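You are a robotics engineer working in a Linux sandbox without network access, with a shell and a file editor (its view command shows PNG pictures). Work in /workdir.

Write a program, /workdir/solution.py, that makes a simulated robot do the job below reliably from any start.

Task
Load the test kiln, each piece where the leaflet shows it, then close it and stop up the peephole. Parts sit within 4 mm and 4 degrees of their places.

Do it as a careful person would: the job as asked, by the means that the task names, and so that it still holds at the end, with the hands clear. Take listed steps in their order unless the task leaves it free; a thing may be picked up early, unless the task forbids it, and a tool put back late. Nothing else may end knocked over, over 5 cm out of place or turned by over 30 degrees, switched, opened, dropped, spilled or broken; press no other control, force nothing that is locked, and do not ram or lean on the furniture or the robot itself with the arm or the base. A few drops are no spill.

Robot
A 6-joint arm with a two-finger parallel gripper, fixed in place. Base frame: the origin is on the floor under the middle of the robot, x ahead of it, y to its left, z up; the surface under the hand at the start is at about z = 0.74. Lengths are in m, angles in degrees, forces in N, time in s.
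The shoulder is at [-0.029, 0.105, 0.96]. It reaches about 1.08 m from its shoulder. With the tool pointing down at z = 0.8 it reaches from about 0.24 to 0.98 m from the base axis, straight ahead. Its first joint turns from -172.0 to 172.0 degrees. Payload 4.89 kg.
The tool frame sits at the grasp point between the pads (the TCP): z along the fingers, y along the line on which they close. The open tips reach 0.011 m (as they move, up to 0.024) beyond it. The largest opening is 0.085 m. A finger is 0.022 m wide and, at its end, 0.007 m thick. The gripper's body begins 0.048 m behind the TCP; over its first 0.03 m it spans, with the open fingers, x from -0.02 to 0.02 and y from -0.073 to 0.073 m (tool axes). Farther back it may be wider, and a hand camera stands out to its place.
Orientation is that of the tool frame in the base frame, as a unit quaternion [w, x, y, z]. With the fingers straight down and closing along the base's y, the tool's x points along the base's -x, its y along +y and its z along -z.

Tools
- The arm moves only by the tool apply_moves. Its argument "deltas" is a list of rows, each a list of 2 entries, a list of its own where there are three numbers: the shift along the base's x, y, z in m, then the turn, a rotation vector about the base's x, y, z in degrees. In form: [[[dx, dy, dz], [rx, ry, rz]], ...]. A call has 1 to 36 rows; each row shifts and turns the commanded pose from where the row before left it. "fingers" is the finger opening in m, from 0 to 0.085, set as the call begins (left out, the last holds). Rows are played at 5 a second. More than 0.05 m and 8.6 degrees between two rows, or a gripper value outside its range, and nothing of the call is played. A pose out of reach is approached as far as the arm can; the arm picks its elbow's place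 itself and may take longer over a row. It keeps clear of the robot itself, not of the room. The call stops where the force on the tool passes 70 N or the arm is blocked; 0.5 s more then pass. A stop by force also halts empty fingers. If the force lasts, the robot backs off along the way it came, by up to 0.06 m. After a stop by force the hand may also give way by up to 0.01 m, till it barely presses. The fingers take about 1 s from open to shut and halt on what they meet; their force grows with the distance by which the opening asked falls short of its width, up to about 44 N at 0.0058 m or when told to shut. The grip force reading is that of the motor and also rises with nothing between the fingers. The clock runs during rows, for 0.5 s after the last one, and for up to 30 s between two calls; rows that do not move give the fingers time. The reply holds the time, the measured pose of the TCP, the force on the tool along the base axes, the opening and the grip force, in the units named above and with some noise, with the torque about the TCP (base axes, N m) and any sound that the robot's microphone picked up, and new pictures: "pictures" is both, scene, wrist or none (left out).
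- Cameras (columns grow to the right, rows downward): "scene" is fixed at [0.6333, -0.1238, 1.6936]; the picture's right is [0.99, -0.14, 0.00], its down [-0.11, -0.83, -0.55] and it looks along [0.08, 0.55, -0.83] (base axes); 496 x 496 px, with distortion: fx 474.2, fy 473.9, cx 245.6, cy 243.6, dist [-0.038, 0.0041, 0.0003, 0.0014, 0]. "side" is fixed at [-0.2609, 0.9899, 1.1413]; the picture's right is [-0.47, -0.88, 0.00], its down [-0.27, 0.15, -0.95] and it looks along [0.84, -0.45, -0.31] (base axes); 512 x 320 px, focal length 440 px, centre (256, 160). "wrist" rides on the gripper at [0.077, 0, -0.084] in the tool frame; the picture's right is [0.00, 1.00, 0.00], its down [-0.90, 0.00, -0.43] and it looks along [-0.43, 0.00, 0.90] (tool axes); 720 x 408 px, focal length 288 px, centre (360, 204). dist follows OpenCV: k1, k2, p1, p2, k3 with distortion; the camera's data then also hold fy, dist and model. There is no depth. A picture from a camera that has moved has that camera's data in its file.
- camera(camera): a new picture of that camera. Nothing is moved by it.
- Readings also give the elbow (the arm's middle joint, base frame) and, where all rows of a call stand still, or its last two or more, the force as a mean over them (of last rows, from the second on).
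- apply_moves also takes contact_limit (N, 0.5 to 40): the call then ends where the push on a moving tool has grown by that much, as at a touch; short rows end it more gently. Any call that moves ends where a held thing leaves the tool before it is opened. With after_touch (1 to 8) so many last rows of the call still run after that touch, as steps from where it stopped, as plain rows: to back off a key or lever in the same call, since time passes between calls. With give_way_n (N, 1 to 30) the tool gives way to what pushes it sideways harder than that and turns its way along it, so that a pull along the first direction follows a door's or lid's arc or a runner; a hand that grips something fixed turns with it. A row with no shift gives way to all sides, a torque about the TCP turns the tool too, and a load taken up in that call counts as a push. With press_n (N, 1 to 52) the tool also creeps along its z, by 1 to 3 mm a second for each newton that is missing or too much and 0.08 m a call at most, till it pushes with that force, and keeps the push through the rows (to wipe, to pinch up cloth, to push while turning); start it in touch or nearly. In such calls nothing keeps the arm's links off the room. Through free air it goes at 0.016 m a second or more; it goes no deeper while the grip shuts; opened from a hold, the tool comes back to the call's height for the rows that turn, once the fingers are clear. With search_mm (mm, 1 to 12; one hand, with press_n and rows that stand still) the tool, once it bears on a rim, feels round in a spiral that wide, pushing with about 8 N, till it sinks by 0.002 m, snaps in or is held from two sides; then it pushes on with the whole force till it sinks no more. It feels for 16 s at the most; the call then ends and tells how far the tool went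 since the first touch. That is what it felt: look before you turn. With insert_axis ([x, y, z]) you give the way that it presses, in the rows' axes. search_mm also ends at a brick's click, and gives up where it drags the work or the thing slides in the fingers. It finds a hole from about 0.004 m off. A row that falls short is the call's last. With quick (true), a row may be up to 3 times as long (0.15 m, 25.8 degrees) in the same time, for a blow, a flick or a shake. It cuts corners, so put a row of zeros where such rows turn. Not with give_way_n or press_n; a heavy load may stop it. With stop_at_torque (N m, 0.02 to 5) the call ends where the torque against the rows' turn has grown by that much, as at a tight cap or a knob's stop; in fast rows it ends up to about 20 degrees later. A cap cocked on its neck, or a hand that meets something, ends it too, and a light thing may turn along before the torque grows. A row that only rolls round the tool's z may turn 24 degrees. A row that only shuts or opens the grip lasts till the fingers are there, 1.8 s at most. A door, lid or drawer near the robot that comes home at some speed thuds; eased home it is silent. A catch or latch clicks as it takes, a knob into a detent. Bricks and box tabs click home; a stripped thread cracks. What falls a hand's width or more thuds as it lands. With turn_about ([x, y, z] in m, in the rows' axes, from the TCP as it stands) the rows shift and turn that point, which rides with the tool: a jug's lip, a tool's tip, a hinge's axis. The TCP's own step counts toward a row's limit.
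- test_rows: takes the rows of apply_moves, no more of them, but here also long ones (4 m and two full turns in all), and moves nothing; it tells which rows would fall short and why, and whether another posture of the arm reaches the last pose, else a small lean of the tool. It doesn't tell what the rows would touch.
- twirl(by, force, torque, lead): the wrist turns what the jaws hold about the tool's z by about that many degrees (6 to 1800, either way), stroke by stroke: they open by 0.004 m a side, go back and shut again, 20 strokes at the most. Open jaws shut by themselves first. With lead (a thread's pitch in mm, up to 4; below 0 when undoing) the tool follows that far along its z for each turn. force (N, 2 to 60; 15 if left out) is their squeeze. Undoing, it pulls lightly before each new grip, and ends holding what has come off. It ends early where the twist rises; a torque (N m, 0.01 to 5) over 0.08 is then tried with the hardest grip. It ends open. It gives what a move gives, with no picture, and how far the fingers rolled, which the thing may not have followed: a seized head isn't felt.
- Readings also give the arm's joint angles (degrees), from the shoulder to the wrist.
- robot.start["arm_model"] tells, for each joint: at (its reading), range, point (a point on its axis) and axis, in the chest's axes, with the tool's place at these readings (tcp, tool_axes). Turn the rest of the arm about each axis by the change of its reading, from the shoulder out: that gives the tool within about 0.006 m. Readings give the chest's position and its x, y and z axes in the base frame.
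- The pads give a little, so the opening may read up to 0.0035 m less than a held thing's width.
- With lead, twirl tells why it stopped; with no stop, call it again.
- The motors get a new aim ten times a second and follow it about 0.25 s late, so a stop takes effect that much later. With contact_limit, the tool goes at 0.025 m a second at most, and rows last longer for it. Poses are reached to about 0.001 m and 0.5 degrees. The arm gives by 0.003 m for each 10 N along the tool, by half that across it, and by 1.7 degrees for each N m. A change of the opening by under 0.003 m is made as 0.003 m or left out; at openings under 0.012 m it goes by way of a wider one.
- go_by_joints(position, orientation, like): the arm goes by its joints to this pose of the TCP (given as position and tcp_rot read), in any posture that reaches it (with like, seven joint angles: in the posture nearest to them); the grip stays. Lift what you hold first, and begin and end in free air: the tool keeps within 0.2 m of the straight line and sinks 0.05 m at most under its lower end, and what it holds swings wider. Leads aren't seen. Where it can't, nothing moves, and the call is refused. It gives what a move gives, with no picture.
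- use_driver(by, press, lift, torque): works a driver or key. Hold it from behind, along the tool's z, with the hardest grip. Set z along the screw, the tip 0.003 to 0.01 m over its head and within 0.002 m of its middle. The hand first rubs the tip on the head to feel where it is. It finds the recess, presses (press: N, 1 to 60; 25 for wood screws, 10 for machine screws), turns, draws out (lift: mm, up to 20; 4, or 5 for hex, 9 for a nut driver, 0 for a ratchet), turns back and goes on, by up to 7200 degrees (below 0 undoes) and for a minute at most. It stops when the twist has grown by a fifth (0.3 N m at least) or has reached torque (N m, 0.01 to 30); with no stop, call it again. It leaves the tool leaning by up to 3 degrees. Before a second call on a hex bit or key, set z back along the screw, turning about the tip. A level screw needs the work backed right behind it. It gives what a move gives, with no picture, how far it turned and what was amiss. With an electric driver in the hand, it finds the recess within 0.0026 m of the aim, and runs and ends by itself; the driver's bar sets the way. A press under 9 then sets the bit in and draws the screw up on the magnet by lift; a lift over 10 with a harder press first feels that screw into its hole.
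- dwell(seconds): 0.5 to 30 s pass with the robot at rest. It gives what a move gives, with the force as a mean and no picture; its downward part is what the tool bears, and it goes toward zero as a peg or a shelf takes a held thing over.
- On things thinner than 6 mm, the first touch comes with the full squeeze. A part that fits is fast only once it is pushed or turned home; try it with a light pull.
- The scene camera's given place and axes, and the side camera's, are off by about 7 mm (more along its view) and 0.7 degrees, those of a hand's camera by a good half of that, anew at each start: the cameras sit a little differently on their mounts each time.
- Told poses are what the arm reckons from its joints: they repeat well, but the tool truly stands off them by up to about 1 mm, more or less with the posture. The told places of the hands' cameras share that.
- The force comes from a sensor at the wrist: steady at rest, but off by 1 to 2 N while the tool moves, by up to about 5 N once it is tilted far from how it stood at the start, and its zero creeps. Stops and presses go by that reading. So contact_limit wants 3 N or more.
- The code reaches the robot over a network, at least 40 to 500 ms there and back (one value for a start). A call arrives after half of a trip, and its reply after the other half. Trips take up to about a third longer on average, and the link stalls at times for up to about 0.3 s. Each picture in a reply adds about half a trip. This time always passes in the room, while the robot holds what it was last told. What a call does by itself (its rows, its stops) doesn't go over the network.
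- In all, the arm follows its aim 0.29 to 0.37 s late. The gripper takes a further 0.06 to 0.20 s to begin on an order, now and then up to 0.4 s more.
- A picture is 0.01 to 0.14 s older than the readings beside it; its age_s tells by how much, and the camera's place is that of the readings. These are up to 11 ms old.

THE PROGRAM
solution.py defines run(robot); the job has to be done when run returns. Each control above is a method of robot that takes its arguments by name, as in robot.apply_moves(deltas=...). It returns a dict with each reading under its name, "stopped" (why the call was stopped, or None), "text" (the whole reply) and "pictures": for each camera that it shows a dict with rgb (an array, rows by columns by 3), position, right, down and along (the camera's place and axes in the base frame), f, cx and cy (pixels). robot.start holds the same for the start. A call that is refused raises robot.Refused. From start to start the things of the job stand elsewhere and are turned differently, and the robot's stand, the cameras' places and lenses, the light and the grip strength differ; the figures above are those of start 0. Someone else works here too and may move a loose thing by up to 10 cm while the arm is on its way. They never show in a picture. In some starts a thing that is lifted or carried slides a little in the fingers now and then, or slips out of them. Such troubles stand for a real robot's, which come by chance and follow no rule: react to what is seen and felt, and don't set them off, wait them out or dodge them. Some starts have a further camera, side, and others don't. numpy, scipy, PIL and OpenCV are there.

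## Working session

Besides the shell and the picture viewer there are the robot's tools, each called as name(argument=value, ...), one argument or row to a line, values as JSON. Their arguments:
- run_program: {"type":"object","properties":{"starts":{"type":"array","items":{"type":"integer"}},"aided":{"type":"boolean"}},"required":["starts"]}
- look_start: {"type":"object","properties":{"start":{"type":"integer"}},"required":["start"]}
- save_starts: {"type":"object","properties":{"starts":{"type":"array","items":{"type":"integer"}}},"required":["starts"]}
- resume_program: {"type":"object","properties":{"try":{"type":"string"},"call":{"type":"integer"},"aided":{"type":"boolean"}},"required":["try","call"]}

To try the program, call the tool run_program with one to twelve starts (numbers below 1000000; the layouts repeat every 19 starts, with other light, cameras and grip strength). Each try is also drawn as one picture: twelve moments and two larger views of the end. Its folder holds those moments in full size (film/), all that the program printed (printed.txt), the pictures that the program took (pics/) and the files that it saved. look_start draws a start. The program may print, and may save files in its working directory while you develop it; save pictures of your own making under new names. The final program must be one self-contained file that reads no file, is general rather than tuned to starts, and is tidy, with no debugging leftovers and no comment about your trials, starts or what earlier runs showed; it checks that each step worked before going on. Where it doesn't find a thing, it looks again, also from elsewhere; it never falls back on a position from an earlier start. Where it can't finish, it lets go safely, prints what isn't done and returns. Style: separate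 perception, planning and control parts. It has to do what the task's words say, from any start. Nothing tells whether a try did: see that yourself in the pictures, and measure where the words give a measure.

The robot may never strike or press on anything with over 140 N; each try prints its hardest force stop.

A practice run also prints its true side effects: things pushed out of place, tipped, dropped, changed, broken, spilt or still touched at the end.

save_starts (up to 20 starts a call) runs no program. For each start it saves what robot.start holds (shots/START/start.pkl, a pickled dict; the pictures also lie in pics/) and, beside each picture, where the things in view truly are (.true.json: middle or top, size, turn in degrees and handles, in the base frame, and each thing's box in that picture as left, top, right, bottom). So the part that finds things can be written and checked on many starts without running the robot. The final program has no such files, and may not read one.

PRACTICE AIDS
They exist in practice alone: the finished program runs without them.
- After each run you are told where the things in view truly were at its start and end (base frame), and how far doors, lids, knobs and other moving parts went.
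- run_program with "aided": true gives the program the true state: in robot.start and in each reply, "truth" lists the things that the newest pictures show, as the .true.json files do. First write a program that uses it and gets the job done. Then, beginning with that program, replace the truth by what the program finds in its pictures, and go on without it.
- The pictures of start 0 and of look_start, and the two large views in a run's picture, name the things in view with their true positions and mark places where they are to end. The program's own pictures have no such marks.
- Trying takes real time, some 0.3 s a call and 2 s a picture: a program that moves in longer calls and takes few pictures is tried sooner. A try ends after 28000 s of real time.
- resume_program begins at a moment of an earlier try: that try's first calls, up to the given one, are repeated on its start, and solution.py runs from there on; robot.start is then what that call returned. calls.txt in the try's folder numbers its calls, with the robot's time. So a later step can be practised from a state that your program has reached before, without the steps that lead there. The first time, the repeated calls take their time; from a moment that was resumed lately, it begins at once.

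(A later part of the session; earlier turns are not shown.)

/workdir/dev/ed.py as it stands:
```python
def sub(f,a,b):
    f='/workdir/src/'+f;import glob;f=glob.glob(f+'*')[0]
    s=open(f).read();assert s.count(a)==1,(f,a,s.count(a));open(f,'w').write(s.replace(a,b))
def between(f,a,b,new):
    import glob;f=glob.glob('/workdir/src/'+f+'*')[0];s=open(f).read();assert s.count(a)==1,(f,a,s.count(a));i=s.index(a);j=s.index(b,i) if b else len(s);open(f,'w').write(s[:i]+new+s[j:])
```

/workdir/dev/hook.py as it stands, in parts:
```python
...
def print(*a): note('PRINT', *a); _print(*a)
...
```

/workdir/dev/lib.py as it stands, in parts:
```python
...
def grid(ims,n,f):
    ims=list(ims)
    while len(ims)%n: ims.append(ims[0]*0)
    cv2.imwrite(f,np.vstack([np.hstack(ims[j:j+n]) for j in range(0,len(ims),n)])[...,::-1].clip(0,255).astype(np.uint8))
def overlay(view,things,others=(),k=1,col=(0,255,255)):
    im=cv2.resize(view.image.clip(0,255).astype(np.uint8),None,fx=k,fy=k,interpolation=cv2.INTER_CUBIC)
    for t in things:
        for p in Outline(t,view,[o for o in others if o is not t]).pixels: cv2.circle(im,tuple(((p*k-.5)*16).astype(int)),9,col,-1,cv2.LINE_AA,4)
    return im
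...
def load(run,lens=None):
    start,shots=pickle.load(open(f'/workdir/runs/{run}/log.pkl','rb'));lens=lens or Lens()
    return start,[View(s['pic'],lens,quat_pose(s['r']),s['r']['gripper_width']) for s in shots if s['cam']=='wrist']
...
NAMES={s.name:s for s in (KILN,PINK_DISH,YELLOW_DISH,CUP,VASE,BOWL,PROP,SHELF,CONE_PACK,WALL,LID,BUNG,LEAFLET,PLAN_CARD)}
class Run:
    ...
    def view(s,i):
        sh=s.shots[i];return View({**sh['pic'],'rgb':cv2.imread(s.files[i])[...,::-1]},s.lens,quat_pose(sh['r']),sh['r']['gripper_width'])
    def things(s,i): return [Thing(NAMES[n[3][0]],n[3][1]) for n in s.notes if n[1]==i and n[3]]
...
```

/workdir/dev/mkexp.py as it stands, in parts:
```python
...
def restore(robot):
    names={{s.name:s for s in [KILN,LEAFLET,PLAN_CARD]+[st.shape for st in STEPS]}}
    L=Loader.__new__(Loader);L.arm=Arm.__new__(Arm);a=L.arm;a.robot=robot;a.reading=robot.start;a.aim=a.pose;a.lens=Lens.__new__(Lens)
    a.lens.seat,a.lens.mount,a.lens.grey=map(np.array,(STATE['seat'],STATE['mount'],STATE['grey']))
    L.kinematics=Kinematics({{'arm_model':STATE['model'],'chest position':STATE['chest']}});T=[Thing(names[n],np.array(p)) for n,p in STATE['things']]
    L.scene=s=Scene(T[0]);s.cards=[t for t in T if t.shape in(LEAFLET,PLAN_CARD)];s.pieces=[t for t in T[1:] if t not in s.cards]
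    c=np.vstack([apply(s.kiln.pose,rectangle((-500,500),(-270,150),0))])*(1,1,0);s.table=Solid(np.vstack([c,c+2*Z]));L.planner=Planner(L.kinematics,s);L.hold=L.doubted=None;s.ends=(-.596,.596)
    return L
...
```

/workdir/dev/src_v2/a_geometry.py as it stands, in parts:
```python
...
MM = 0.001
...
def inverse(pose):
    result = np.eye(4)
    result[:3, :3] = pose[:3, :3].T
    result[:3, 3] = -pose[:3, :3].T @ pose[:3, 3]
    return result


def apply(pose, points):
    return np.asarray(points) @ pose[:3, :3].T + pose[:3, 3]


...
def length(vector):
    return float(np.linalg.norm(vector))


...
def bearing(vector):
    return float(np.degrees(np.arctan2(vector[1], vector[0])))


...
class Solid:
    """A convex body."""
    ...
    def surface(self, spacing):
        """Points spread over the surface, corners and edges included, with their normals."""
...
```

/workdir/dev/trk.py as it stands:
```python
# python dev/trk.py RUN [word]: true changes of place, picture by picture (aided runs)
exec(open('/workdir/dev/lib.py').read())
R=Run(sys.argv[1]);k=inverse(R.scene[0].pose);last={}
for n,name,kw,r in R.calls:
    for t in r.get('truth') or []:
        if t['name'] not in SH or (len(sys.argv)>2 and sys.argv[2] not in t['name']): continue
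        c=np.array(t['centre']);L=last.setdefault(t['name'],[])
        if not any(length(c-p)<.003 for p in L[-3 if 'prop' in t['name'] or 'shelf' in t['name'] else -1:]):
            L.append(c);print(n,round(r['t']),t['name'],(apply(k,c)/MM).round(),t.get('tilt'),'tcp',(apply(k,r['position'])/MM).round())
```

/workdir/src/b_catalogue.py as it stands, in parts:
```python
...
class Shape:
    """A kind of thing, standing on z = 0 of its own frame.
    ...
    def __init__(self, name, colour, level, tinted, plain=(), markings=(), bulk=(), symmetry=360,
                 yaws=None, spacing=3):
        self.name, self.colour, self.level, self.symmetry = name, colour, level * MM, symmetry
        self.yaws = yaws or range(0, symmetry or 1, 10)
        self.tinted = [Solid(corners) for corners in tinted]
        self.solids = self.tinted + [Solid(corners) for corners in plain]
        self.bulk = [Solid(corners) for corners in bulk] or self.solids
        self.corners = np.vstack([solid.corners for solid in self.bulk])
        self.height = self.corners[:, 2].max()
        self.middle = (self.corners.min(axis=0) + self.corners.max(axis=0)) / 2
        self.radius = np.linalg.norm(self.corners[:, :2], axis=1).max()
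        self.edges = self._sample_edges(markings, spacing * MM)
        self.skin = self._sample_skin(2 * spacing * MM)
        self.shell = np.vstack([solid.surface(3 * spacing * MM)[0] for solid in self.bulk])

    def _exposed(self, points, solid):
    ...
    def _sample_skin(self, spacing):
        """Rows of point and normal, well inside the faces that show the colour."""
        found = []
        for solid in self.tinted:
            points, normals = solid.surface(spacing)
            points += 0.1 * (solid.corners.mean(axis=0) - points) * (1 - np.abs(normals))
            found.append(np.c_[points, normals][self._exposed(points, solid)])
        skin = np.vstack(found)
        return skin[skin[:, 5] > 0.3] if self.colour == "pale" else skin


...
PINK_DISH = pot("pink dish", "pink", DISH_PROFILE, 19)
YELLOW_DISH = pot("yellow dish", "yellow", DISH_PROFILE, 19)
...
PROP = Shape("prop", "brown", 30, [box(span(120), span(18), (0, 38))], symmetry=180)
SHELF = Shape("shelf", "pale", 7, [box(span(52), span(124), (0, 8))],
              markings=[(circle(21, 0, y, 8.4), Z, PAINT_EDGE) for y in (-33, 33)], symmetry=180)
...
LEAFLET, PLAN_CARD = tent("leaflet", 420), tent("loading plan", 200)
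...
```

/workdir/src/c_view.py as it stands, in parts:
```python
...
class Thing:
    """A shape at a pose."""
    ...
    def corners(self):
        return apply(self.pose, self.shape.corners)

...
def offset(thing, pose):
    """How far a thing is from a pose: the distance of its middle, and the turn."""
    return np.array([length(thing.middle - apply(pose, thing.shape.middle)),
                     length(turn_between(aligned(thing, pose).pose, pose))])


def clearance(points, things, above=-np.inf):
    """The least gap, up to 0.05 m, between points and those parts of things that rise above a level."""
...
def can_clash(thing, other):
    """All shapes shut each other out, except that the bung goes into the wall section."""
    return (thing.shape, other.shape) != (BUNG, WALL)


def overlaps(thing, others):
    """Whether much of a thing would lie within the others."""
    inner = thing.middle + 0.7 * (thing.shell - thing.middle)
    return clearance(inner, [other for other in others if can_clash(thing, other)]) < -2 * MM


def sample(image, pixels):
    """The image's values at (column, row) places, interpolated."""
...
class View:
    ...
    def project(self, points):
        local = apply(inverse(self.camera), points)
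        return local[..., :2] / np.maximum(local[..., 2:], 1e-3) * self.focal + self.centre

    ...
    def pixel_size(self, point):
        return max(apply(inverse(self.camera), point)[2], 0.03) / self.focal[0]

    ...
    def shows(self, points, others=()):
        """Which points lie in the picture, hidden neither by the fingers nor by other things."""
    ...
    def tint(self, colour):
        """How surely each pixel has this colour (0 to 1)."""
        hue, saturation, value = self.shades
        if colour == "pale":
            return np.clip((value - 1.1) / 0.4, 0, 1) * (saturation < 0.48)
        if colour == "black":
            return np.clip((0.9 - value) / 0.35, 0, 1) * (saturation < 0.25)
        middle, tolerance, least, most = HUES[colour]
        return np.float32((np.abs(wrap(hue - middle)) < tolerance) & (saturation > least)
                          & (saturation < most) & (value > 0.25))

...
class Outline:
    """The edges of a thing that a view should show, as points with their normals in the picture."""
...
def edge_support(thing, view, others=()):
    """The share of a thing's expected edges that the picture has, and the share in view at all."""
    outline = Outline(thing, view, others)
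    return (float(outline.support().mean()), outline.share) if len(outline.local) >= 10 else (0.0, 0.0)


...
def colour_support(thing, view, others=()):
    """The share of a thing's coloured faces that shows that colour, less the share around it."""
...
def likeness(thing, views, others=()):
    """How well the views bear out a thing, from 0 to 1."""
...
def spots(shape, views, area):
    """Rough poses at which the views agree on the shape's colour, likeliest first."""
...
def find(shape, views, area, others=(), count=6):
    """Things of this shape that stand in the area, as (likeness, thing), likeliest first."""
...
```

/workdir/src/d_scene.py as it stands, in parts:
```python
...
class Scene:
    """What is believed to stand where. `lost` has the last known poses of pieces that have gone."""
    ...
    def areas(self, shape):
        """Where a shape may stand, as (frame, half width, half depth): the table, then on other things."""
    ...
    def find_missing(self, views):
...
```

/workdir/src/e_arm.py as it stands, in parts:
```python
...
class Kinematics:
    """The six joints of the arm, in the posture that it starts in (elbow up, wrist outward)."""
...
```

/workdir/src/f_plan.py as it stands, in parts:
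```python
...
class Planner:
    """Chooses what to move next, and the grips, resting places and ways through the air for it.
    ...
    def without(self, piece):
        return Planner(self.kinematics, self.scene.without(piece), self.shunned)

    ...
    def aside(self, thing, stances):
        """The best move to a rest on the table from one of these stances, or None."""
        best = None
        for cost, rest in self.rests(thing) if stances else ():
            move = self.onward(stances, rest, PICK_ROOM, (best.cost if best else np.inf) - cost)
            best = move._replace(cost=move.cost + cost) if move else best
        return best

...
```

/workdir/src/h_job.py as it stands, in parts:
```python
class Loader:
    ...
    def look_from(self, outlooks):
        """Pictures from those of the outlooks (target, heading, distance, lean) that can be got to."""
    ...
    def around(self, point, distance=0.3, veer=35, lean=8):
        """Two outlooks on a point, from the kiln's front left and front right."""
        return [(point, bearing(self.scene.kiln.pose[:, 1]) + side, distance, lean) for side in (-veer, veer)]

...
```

```bash
cd /workdir; sed -n '/survey/,$p' runs/029_start205/notes.txt | grep 'move\|PRINT\|found\|placed' | cut -c1-100 | awk 'NR>8' | awk '{k=$3" "$4" "$NF; if(k==p){c++} else {if(c)print "   ...x"c; c=0; print}; p=k}' | tail -50; python dev/trk.py 029_start205 cone;  python dev/trk.py 029_start205 shelf | head -30
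```

```text
94 p28 move shelf 1.4 0.0 [ 43.  44.  88. 132.  90.   8.] 
103 p30 PRINT shelf: a move was stopped in row 11: the held thing left the tool
107 p32 found shelf 0.76 [-0.143 -0.004  0.004] 0
111 p34 move shelf 2.0 0.0 [ 50.  46.  84. 130.  90.   4.] relay
   ...x1
136 p40 PRINT shelf: a move was stopped in row 6: the held thing left the tool
140 p42 found shelf 0.85 [-0.298 -0.098  0.004] 0
144 p44 move shelf 1.9 0.0 [ 53.  49.  78. 127.  90. -80.] relay
   ...x33
725 p184 PRINT shelf: a move was stopped in row 6: the held thing left the tool
729 p186 found shelf 0.54 [ 0.368 -0.057  0.029] 0
733 p188 move wall section 1.7 0.0 [ 51.  56.  51. 107.  90. -83.] relay
750 p192 move shelf 6.4 2.5 [ 41.  59.  57. 117.  90. -18.] 
767 p196 placed shelf [0.3 0.3]
767 p196 move shelf 3.6 0.2 [  8.  61.  53. 121.  97.  45.] 
770 p197 PRINT shelf: the shelf is not where it was
774 p199 found shelf 0.94 [-0.302 -0.099  0.004] 0
774 p199 move shelf 21.0 16.0 [ 37.  48.  89. 133.  50. -96.] 
792 p203 placed shelf [0.7 0.1]
792 p203 move green vase 0.7 0.0 [  9.  51.  73. 124.  90.  -5.] 
809 p207 placed green vase [0.7 0. ]
809 p207 move blue cup 1.3 0.0 [ 18.  48.  77. 125.  90.  40.] 
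826 p211 placed blue cup [0.9 0. ]
826 p211 move cone pack 1.9 1.0 [  2.  48.  81. 128.  90. -66.] 
843 p215 placed cone pack [0.8 0.2]
843 p215 move purple bowl 1.4 0.2 [ 18.  69.  38. 117.  92.  14.] 
860 p219 placed purple bowl [0.4 0. ]
864 p221 move wall section 2.2 0.0 [ 56.  54.  56. 109.  90. -78.] 
884 p225 placed wall section [0.9 0. ]
888 p227 move lid 1.6 1.0 [  4.  70.  38. 127.  84. -17.] 
905 p231 placed lid [0.6 0.2]
905 p231 move bung 3.2 0.2 [ -4.  55.  67. 132.  87. -20.] 
931 p237 placed bung [0.7 1. ]
935 p239 PRINT The kiln is loaded and closed, and the peephole is stopped.
1 4 witness cone pack [ 320. -184.   19.] 0 tcp [ -7.  -6. 312.]
834 2043 witness cone pack [ 320. -184.   88.] 1 tcp [ 320. -184.   94.]
835 2047 witness cone pack [ 34. -33. 178.] 0 tcp [ 35. -33. 184.]
838 2054 witness cone pack [ 34. -33. 113.] 0 tcp [ 35. -33. 119.]
839 2056 witness cone pack [ 34. -33. 109.] 0 tcp [ 35. -33. 115.]
1 4 kiln shelf [-258. -113.    5.] 0 tcp [ -7.  -6. 312.]
1 4 kiln shelf [-176. -116.    5.] 0 tcp [ -7.  -6. 312.]
102 263 kiln shelf [-176. -116.   75.] 0 tcp [-176. -115.   92.]
103 266 kiln shelf [-142.   -4.   11.] 11 tcp [-35.   0. 173.]
104 269 kiln shelf [-258. -113.    5.] 0 tcp [-48. -18. 279.]
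119 306 kiln shelf [-258. -114.   75.] 0 tcp [-257. -113.   92.]
120 310 kiln shelf [-299. -100.   75.] 0 tcp [-300. -100.   92.]
120 310 kiln shelf [-142.   -4.    9.] 8 tcp [-300. -100.   92.]
123 318 kiln shelf [-300. -100.    9.] 0 tcp [-300. -100.   26.]
124 320 kiln shelf [-299.  -99.    5.] 0 tcp [-300. -100.   22.]
152 394 kiln shelf [-299.  -99.   75.] 0 tcp [-300.  -99.   92.]
152 394 kiln shelf [-142.   -4.    9.] 8 tcp [-300.  -99.   92.]
156 404 kiln shelf [-299. -100.   10.] 0 tcp [-300. -100.   27.]
157 406 kiln shelf [-299. -100.    6.] 0 tcp [-300. -100.   22.]
169 435 kiln shelf [-298. -100.   76.] 0 tcp [-299. -100.   92.]
169 435 kiln shelf [-142.   -4.    9.] 8 tcp [-299. -100.   92.]
173 445 kiln shelf [-300. -100.   10.] 0 tcp [-300. -100.   26.]
174 448 kiln shelf [-299.  -99.    5.] 0 tcp [-300. -100.   22.]
186 476 kiln shelf [-300. -100.   75.] 0 tcp [-300. -100.   92.]
186 476 kiln shelf [-142.   -4.    9.] 8 tcp [-300. -100.   92.]
190 486 kiln shelf [-300. -100.    9.] 0 tcp [-300. -100.   26.]
191 489 kiln shelf [-300. -100.    5.] 0 tcp [-300. -100.   22.]
203 518 kiln shelf [-300. -100.   75.] 0 tcp [-301. -100.   91.]
203 518 kiln shelf [-142.   -4.    9.] 8 tcp [-301. -100.   91.]
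207 528 kiln shelf [-299.  -99.   10.] 1 tcp [-300. -100.   26.]
208 530 kiln shelf [-299.  -99.    6.] 0 tcp [-300.  -99.   22.]
220 559 kiln shelf [-299.  -99.   75.] 0 tcp [-300.  -99.   92.]
220 559 kiln shelf [-142.   -4.    9.] 8 tcp [-300.  -99.   92.]
224 569 kiln shelf [-299. -100.   10.] 0 tcp [-300. -100.   27.]
225 571 kiln shelf [-300. -100.    6.] 0 tcp [-300. -100.   22.]Exception ignored on flushing sys.stdout:
BrokenPipeError: [Errno 32] Broken pipe
```

View /workdir/runs/029_start205/film.png

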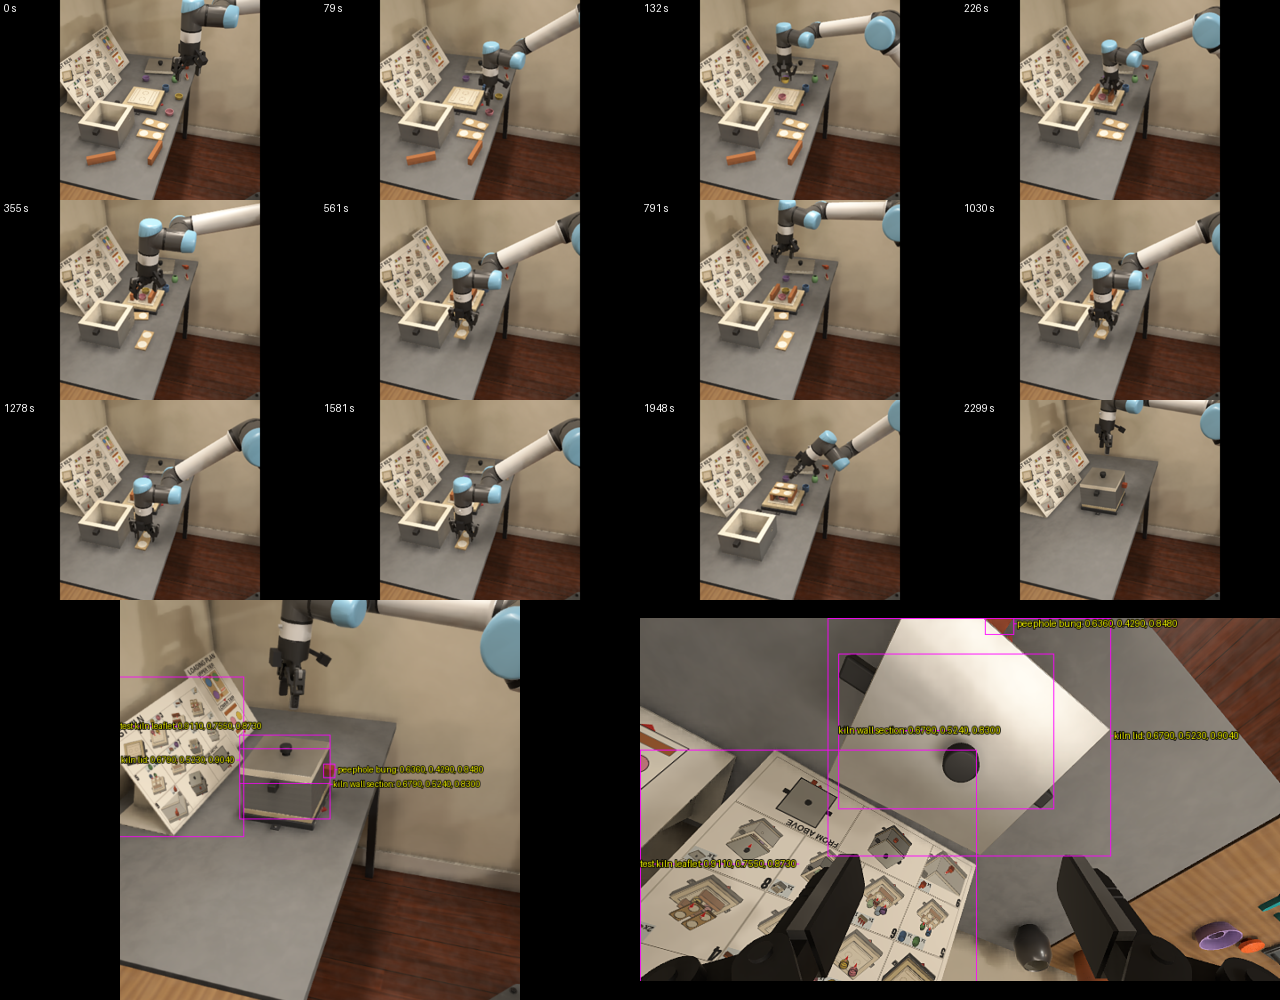

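```bash
cd /workdir; cat > /tmp/q.py <<'E'
exec(open('/workdir/dev/lib.py').read())
R=Run('029_start205');k=inverse(R.scene[0].pose)
for n,name,kw,r in R.calls:
    if n in (843,860,864,884,888,905,931,935): print(n,[(t['name'][-10:],(apply(k,t['centre'])/MM).round().tolist(),t.get('tilt')) for t in r['truth'] if 'cone' in t['name']],len(r['truth']))
ims=[overlay(R.view(i),R.things(i)) for i in (31,32,185,186,226,227)];grid(ims,2,'/workdir/view/a.png')
E
python /tmp/q.py
```

```text
843 [(' cone pack', [34.0, -33.0, 109.0], 0)] 14
860 [(' cone pack', [34.0, -33.0, 109.0], 0)] 14
864 [(' cone pack', [34.0, -33.0, 109.0], 0)] 14
884 [(' cone pack', [34.0, -33.0, 109.0], 0)] 14
888 [(' cone pack', [34.0, -33.0, 109.0], 0)] 14
905 [(' cone pack', [34.0, -33.0, 109.0], 0)] 14
931 [(' cone pack', [34.0, -33.0, 109.0], 0)] 14
935 [(' cone pack', [34.0, -33.0, 109.0], 0)] 14
```

View /workdir/view/a.png

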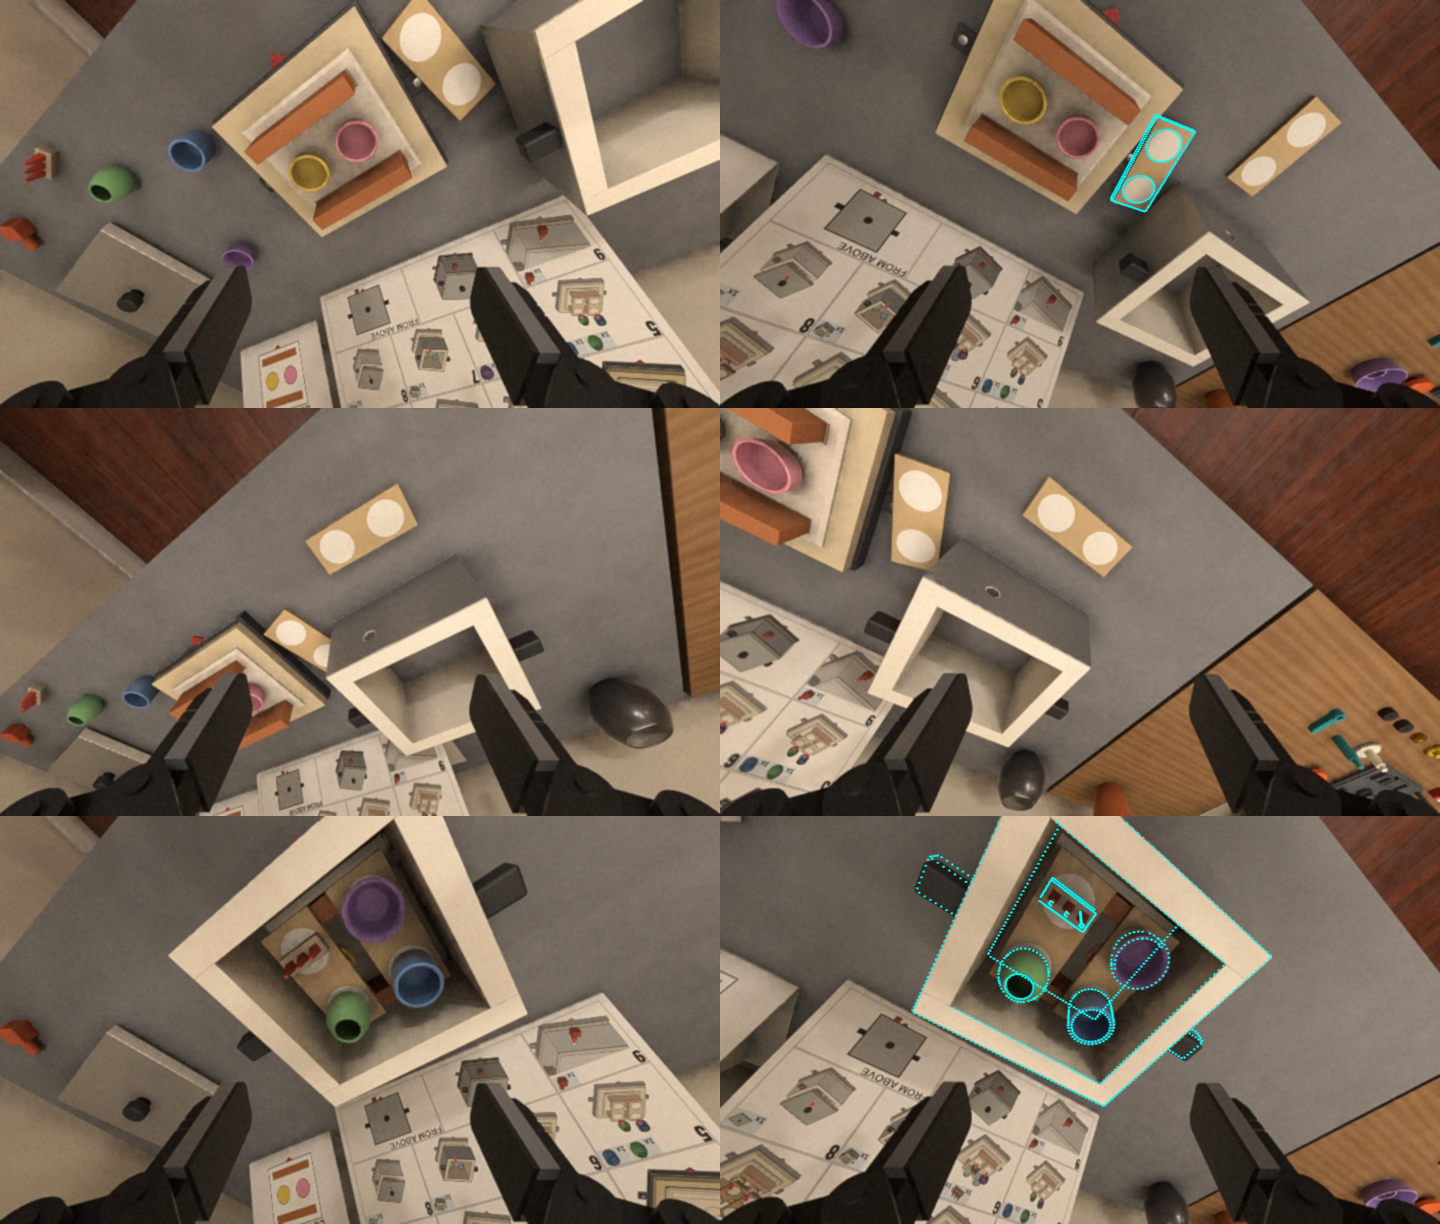

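```bash
cd /workdir; cat >> dev/lib.py <<'E'
def state(R,call):
    """Scene as believed at a call of a run (roughly: pieces in the hand stay where they were taken)."""
    T=list(R.scene);held=cur=None
    for n,i,t,th,_ in R.notes:
        if n>call: break
        if th and (t.startswith('sight') or t.startswith('found') and i>11):
            q=Thing(NAMES[th[0]],th[1]);old=held if held and held.shape is q.shape else min((o for o in T if o.shape is q.shape),key=lambda o:length(o.middle-q.middle))
            T[T.index(old)]=cur=q;held=None
        if t.startswith('hold'): held=cur
    sc=Scene(T[0]);sc.cards=[t for t in T if t.shape in(LEAFLET,PLAN_CARD)];sc.pieces=[t for t in T[1:] if t not in sc.cards];sc.ends=(-.596,.596)
    c=np.vstack([t.corners for t in R.scene if t.shape not in(LEAFLET,PLAN_CARD)]);sc.table=Solid(np.vstack([c*(1,1,0),c*(1,1,0)+2*Z]))
    return sc,Planner(Kinematics(R.start),sc),held
E
cat > /tmp/q.py <<'E'
exec(open('/workdir/dev/lib.py').read())
R=Run('029_start205');k=inverse(R.scene[0].pose)
sc,P,held=state(R,725);sc.pieces.remove(held);V=[R.view(185),R.view(186)]
print((apply(k,held.middle)).round(3),[(t.shape.name,apply(k,t.middle).round(3)) for t in sc.pieces if t.shape is SHELF])
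area=next(sc.areas(SHELF))
for p in itertools.islice(spots(SHELF,V,area),20): print(apply(k,p[:3,3]).round(3),round(bearing((k@p)[:,0])),overlaps(Thing(SHELF,p),sc.things))
print([(round(s,2),apply(k,t.middle).round(3)) for s,t in find(SHELF,V,area,sc.things)])
print(likeness(held,V,sc.things),[colour_support(held,v,sc.things) for v in V])
grid([np.dstack([v.tint('pale')*255]*3) for v in V],2,'/workdir/view/a.png')
E
python /tmp/q.py
```

```text
[-0.3   -0.1    0.004] [('shelf', array([-0.143, -0.004,  0.004]))]
[ 0.074 -0.064  0.   ] 90 True
[-0.138 -0.003  0.   ] 10 False
[-0.017 -0.064  0.   ] 90 True
[-0.05   0.054  0.   ] 0 True
[-0.319  0.087  0.   ] 90 True
[-0.054 -0.027  0.   ] 0 True
[-0.676 -0.192  0.   ] 90 False
[0.37  0.292 0.   ] 100 True
[ 0.649 -0.097  0.   ] 90 False
[-0.726 -0.155  0.   ] 0 False
[0.064 0.252 0.   ] 90 True
[-0.363  0.286  0.   ] 20 False
[-0.689 -0.071  0.   ] 90 False
[-0.726 -0.104  0.   ] 0 False
[-0.235  0.087  0.   ] 90 True
[ 0.235 -0.245  0.   ] 110 False
[-0.521 -0.192  0.   ] 90 False
[-0.635 -0.155  0.   ] 0 False
[-0.635  0.081  0.   ] 0 False
[-0.672  0.121  0.   ] 90 False
[(0.52, array([-0.139, -0.002,  0.004])), (0.43, array([-0.661, -0.193,  0.004])), (0.38, array([ 0.663, -0.09 ,  0.004])), (0.26, array([-0.688, -0.058,  0.004])), (0.2, array([-0.724, -0.157,  0.004])), (0.0, array([-0.359,  0.278,  0.004]))]
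0.37519654285782744 [1.0, 1.0]
```

View /workdir/view/a.png

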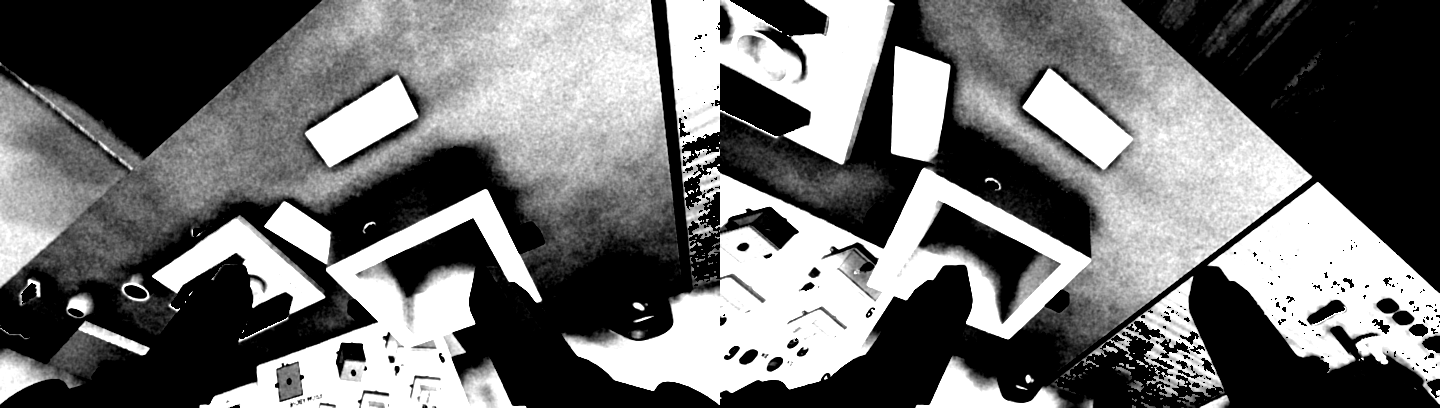

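```bash
cd /workdir
cat > dev/t43.py <<'E'
# colour of the shelf's body and of the table beside it, over the survey pictures of many runs
exec(open('/workdir/dev/lib.py').read())
P=MM*np.array([(x,y,8) for x in(-18,0,18) for y in(-3,3)]+[(x,y,8) for x in(-21,21) for y in(-56,56)]);D=MM*np.array([(x,y+a,8) for x in(-8,8) for y in(-33,33) for a in(-8,8)]);O=MM*np.array([(x,y,0) for x in(-42,42) for y in(-40,0,40)])
rows=[]
for d in sorted(glob.glob('/workdir/runs/02[3579]_*')+glob.glob('/workdir/runs/016_*')):
    R=Run(d.split('/')[-1]);a=[]
    for i in range(11):
        v=R.view(i);S=np.dstack(v.shades)
        for t in R.scene:
            if t.shape is SHELF and v.shows(apply(t.pose,np.vstack([P,O])),[o for o in R.scene if o is not t]).all() and v.pixel_size(t.middle)<.002:
                a.append(np.r_[[np.median(sample(S,v.project(apply(t.pose,Q))),axis=0) for Q in(P,D,O)]].ravel())
    rows+=a
rows=np.array(rows);np.set_printoptions(suppress=True,precision=2,linewidth=150);print(len(rows));print(np.percentile(rows,[0,1,10,50,90,99,100],axis=0));print(np.percentile(rows[:,2]/rows[:,8],[0,1,10,50,90,100]))
E
python dev/t43.py; grep -h "left the tool" runs/0[12]*/notes.txt | grep PRINT | cut -d' ' -f4- | sort | uniq -c
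```

```text
272
[[ 36.49   0.21   1.56  40.44   0.01   1.86 173.29   0.01   0.91]
 [ 36.87   0.26   1.64  40.89   0.02   1.96 186.85   0.01   0.94]
 [ 37.29   0.3    1.79  45.92   0.03   2.1  204.3    0.01   1.03]
 [ 38.28   0.33   1.97  64.58   0.04   2.3  217.45   0.02   1.14]
 [ 39.36   0.34   2.16 195.07   0.07   2.53 233.51   0.03   1.26]
 [ 46.34   0.35   2.36 231.62   0.14   2.74 258.09   0.04   1.4 ]
 [ 53.37   0.35   2.49 245.52   0.14   2.83 261.58   0.04   1.43]]
[1.5  1.53 1.64 1.72 1.79 2.  ]
      1 cone pack: a move was stopped in row 6: the held thing left the tool
      3 lid: a move was stopped in row 6: the held thing left the tool
      1 prop: a move was stopped in row 5: the held thing left the tool
      3 prop: a move was stopped in row 6: the held thing left the tool
      1 shelf: a move was stopped in row 11: the held thing left the tool
      4 shelf: a move was stopped in row 6: the held thing left the tool
      1 shelf: a move was stopped in row 6: the held thing left the tool; the commanded pose is now the measured one
      1 wall section: a move was stopped in row 6: the held thing left the tool
```

```bash
cd /workdir; cat > dev/t44.py <<'E'
# find each piece again from pairs of pictures (survey and others) that show it
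exec(open('/workdir/dev/lib.py').read())
rng=np.random.default_rng(1);want=sys.argv[1].split(',');T=time.time();cnt=Counter();sc_=[]
runs=sorted(glob.glob('/workdir/runs/02[3579]_*'));runs=runs[int(sys.argv[2])::2]
for d in runs:
    R=Run(d.split('/')[-1]);V=[R.view(i) for i in range(11)];sc,P,_=state(R,0);k=inverse(sc.kiln.pose)
    for t in list(sc.pieces):
        if t.shape.name.split()[0] not in want: continue
        S=sc.without(t);ok=[v for v in V if Outline(t,v,S.things,most=100).share>.7 and v.pixel_size(t.middle)<.0019]
        if len(ok)<2: continue
        vs=[ok[i] for i in rng.choice(len(ok),2,replace=False)];n=len(S.pieces);S.find_missing(vs)
        got=S.pieces[n] if len(S.pieces)>n else None;res='none' if not got else 'ok' if (offset(got,t.pose)<(.006,6)).all() else 'wrong'
        cnt[t.shape.name,res]+=1
        if res=='ok': sc_.append(likeness(got,vs,sc.without(t).things))
        else: print(d.split('/')[-1],t.shape.name,res,got and apply(k,got.middle).round(2),got and round(likeness(got,vs,sc.without(t).things),2),round(likeness(t,vs,sc.without(t).things),2))
print(dict(cnt),np.percentile(sc_,[0,10,50]).round(2),round(time.time()-T))
E
export OMP_NUM_THREADS=1 OPENBLAS_NUM_THREADS=1; python dev/t44.py shelf,wall,lid 0 & python dev/t44.py shelf,wall,lid 1; wait
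cat > /tmp/e.py <<'E'
exec(open('/workdir/dev/ed.py').read())
sub('b','SHELF = Shape("shelf", "pale"','SHELF = Shape("shelf", "buff"')
sub('b','''if self.colour == "pale" else skin''','''if self.colour in ("pale", "buff") else skin''')
sub('c','''        if colour == "black":''','''        if colour == "buff":
            tan = (np.abs(hue - 40) < 14) & (saturation > 0.17)
            return np.clip((value - 1.5) / 0.3, tan, 1) * (saturation < 0.45)
        if colour == "black":''')
sub('c','''    inner = thing.middle + 0.7 * (thing.shell - thing.middle)
''','''    cores = apply(thing.pose, [solid.corners.mean(axis=0) for solid in thing.shape.bulk])
    inner = np.vstack([cores, thing.middle + 0.7 * (thing.shell - thing.middle)])
''')
E
python /tmp/e.py;  python dev/t44.py shelf 0 & python dev/t44.py shelf 1; wait; python /tmp/q.py | tail -3
```

```text
{('wall section', 'ok'): 18, ('lid', 'ok'): 18, ('shelf', 'ok'): 36} [0.65 0.71 0.84] 91
029_start205 shelf none None None 0.87
029_start205 shelf none None None 0.83
{('wall section', 'ok'): 18, ('lid', 'ok'): 18, ('shelf', 'ok'): 34, ('shelf', 'none'): 2} [0.66 0.72 0.85] 101
{('shelf', 'ok'): 36} [0.81 0.83 0.86] 30
{('shelf', 'ok'): 36} [0.81 0.84 0.87] 30
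[-0.272  0.081  0.   ] 90 False
[(0.86, array([-0.298, -0.098,  0.004])), (0.49, array([-0.625, -0.157,  0.004])), (0.42, array([-0.661, -0.193,  0.004])), (0.34, array([-0.693,  0.469,  0.004])), (0.29, array([ 0.015, -0.281,  0.004])), (0.0, array([-0.242,  0.276,  0.004]))]
0.37519654285782744 [1.0, 1.0]
```

```bash
cd /workdir; cat > /tmp/e.py <<'E'
exec(open('/workdir/dev/ed.py').read())
between('c','    cores = apply(thing.pose,','    return clearance(inner,','')
sub('c','    return clearance(inner, [other for other in others if can_clash(thing, other)]) < -2 * MM','''    core = apply(thing.pose, thing.shape.core)
    return clearance(core, [other for other in others if can_clash(thing, other)]) < -2 * MM''')
sub('b','''        self.shell = np.vstack([solid.surface(3 * spacing * MM)[0] for solid in self.bulk])
''','''        shells = [solid.surface(3 * spacing * MM)[0] for solid in self.bulk]
        self.shell = np.vstack(shells)
        self.core = np.vstack([shell + share * (shell.mean(axis=0) - shell)
                               for shell in shells for share in (0.3, 0.7)])
''')
E
python /tmp/e.py; grep -n "placed purple\|placed shelf" runs/029_start20[36]/notes.txt
cat > dev/ex6.py <<'E'
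import pickle
def run(robot):
    L=restore(robot);c=L.scene.kiln.middle+.04*Z
    V=L.look_from([*L.around(c,.25,70,35),*L.around(c,.28,75,45),*L.around(c,.22,60,25)])
    for v in V: v.__dict__.pop('fingers');v.lens=None
    pickle.dump([(v.image,v.tool,v.focal,v.centre) for v in V],open('side.pkl','wb'));print(len(V))
E
python dev/mkexp.py 029_start203 $(grep "placed purple" runs/029_start203/notes.txt | cut -d' ' -f1) dev/ex6.py
```

```text
runs/029_start203/notes.txt:62:111 p32 placed shelf [0.3 0. ]
runs/029_start203/notes.txt:70:130 p36 placed shelf [1.2 0.1]
runs/029_start203/notes.txt:102:198 p52 placed purple bowl [0.3 0. ]
runs/029_start206/notes.txt:62:111 p32 placed shelf [0.6 0. ]
runs/029_start206/notes.txt:70:128 p36 placed shelf [0.7 0.2]
runs/029_start206/notes.txt:102:196 p52 placed purple bowl [0.2 0. ]
```

resume_program(
  try="029_start203",
  call=198,
)

```text
start 203: the program ran to its end; ended at 510 s after 12 calls; force stops 0; side effects: none; picture: runs/030_start203/film.png
truly, at the start (base frame, m): kiln prop middle [0.262, 0.613, 0.759], turned -44.0 degrees; kiln shelf middle [0.379, 0.572, 0.744], turned -42.0 degrees; kiln prop middle [0.274, 0.723, 0.759], turned 118.0 degrees; kiln shelf middle [0.435, 0.504, 0.744], turned -37.0 degrees; pink unfired dish middle [0.599, 0.286, 0.751], turned -35.0 degrees; yellow unfired dish middle [0.689, 0.26, 0.751], turned 28.0 degrees; blue unfired cup middle [0.549, 0.339, 0.759], turned 169.0 degrees; green unfired vase middle [0.794, 0.512, 0.761], turned -16.0 degrees; purple unfired bowl middle [0.748, 0.337, 0.754], turned 37.0 degrees; witness cone pack middle [0.747, 0.188, 0.758], turned -121.0 degrees; kiln wall section middle [0.479, 0.761, 0.795], turned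 -49.0 degrees; kiln lid middle [0.931, 0.283, 0.766], turned 143.0 degrees; peephole bung middle [0.841, 0.159, 0.752], turned -104.0 degrees
truly, at the end (base frame, m): kiln prop middle [0.68, 0.524, 0.802], turned 135.0 degrees; kiln shelf middle [0.669, 0.463, 0.825], turned -45.0 degrees; kiln prop middle [0.608, 0.452, 0.802], turned -45.0 degrees; kiln shelf middle [0.619, 0.512, 0.825], turned -45.0 degrees; pink unfired dish middle [0.622, 0.511, 0.794], turned 18.0 degrees; yellow unfired dish middle [0.666, 0.466, 0.794], turned -19.0 degrees; blue unfired cup middle [0.642, 0.537, 0.849], turned 102.0 degrees; green unfired vase middle [0.692, 0.487, 0.851], turned -13.0 degrees; purple unfired bowl middle [0.595, 0.49, 0.844], turned 36.0 degrees; witness cone pack middle [0.645, 0.44, 0.848], turned -45.0 degrees; kiln wall section middle [0.479, 0.761, 0.795], turned -49.0 degrees; kiln lid middle [0.931, 0.283, 0.766], turned 143.0 degrees; peephole bung middle [0.841, 0.159, 0.752], turned -104.0 degrees; test kiln leaflet middle [0.827, 0.746, 0.873], turned -43.0 degrees
6
```

```bash
cd /workdir; cat > dev/t45.py <<'E'
exec(open('/workdir/dev/lib.py').read())
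R=Run('029_start203');sc,P,_=state(R,198);V=[]
for im,tool,f,c in pickle.load(open('/workdir/runs/030_start203/side.pkl','rb')):
    v=R.view(0);v.image,v.tool=im,tool;V.append(v)
low=[t for t in sc.pieces if t.shape in(PINK_DISH,YELLOW_DISH,PROP,SHELF)]
if sys.argv[0].endswith('t45.py'):
  grid([overlay(v,low[:],sc.things,k=2)[::-1,::-1][300:760,440:1000] for v in V],2,'/workdir/view/a.png')
  for t in sc.pieces:
    o=sc.without(t).things;print(t.shape.name,[tuple(np.round([*edge_support(t,v,o),colour_support(t,v,o)],2).tolist()) for v in V])
E
python dev/t45.py
```

```text
wall section [(0.0, 0.0, 0.5), (0.69, 0.88, 0.5), (0.0, 0.0, 0.5), (0.72, 0.75, 0.5), (0.0, 0.0, 0.5), (0.74, 0.8, 1.0)]
lid [(0.75, 0.85, 0.91), (0.0, 0.0, 0.5), (0.65, 0.66, 0.94), (0.0, 0.0, 0.5), (0.73, 0.83, 0.92), (0.0, 0.0, 0.5)]
shelf [(0.69, 0.48, 0.88), (0.85, 0.8, 0.95), (0.76, 0.39, 0.87), (0.82, 0.81, 0.96), (0.65, 0.69, 0.93), (0.77, 0.79, 0.85)]
shelf [(0.44, 0.62, 0.96), (0.79, 0.49, 0.92), (0.62, 0.64, 0.98), (0.65, 0.43, 0.94), (0.54, 0.62, 0.9), (0.58, 0.58, 0.97)]
prop [(0.46, 0.3, 0.87), (0.5, 0.26, 0.86), (0.45, 0.33, 0.86), (0.63, 0.32, 0.9), (0.46, 0.3, 0.79), (0.51, 0.24, 0.72)]
prop [(0.52, 0.37, 1.0), (0.67, 0.32, 0.91), (0.58, 0.36, 0.99), (0.67, 0.34, 1.0), (0.55, 0.32, 0.87), (0.6, 0.14, 0.99)]
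bung [(0.73, 1.0, 0.95), (0.0, 0.0, 0.5), (0.67, 1.0, 0.91), (0.0, 0.0, 0.5), (0.76, 1.0, 0.97), (0.0, 0.0, 0.5)]
purple bowl [(0.54, 1.0, 0.88), (0.71, 0.97, 0.47), (0.64, 1.0, 0.82), (0.78, 0.94, 0.49), (0.6, 1.0, 1.0), (0.6, 1.0, 0.6)]
cone pack [(0.61, 0.92, 0.97), (0.68, 1.0, 0.96), (0.43, 0.77, 0.85), (0.62, 1.0, 0.97), (0.65, 1.0, 0.97), (0.67, 1.0, 0.96)]
pink dish [(0.76, 0.27, 0.78), (0.0, 0.0, 0.09), (0.74, 0.45, 0.63), (0.0, 0.0, 0.0), (0.0, 0.0, 0.5), (0.7, 0.25, 0.23)]
yellow dish [(0.0, 0.0, 0.27), (0.71, 0.27, 0.91), (0.0, 0.0, 0.5), (0.7, 0.47, 0.86), (0.73, 0.12, 0.69), (0.0, 0.0, 0.5)]
green vase [(0.65, 0.98, 0.97), (0.63, 1.0, 0.96), (0.68, 0.86, 0.95), (0.62, 1.0, 0.99), (0.66, 1.0, 0.98), (0.57, 1.0, 0.97)]
blue cup [(0.72, 1.0, 0.96), (0.73, 0.92, 0.66), (0.72, 1.0, 0.99), (0.75, 0.84, 0.69), (0.62, 1.0, 0.85), (0.57, 1.0, 0.6)]
```

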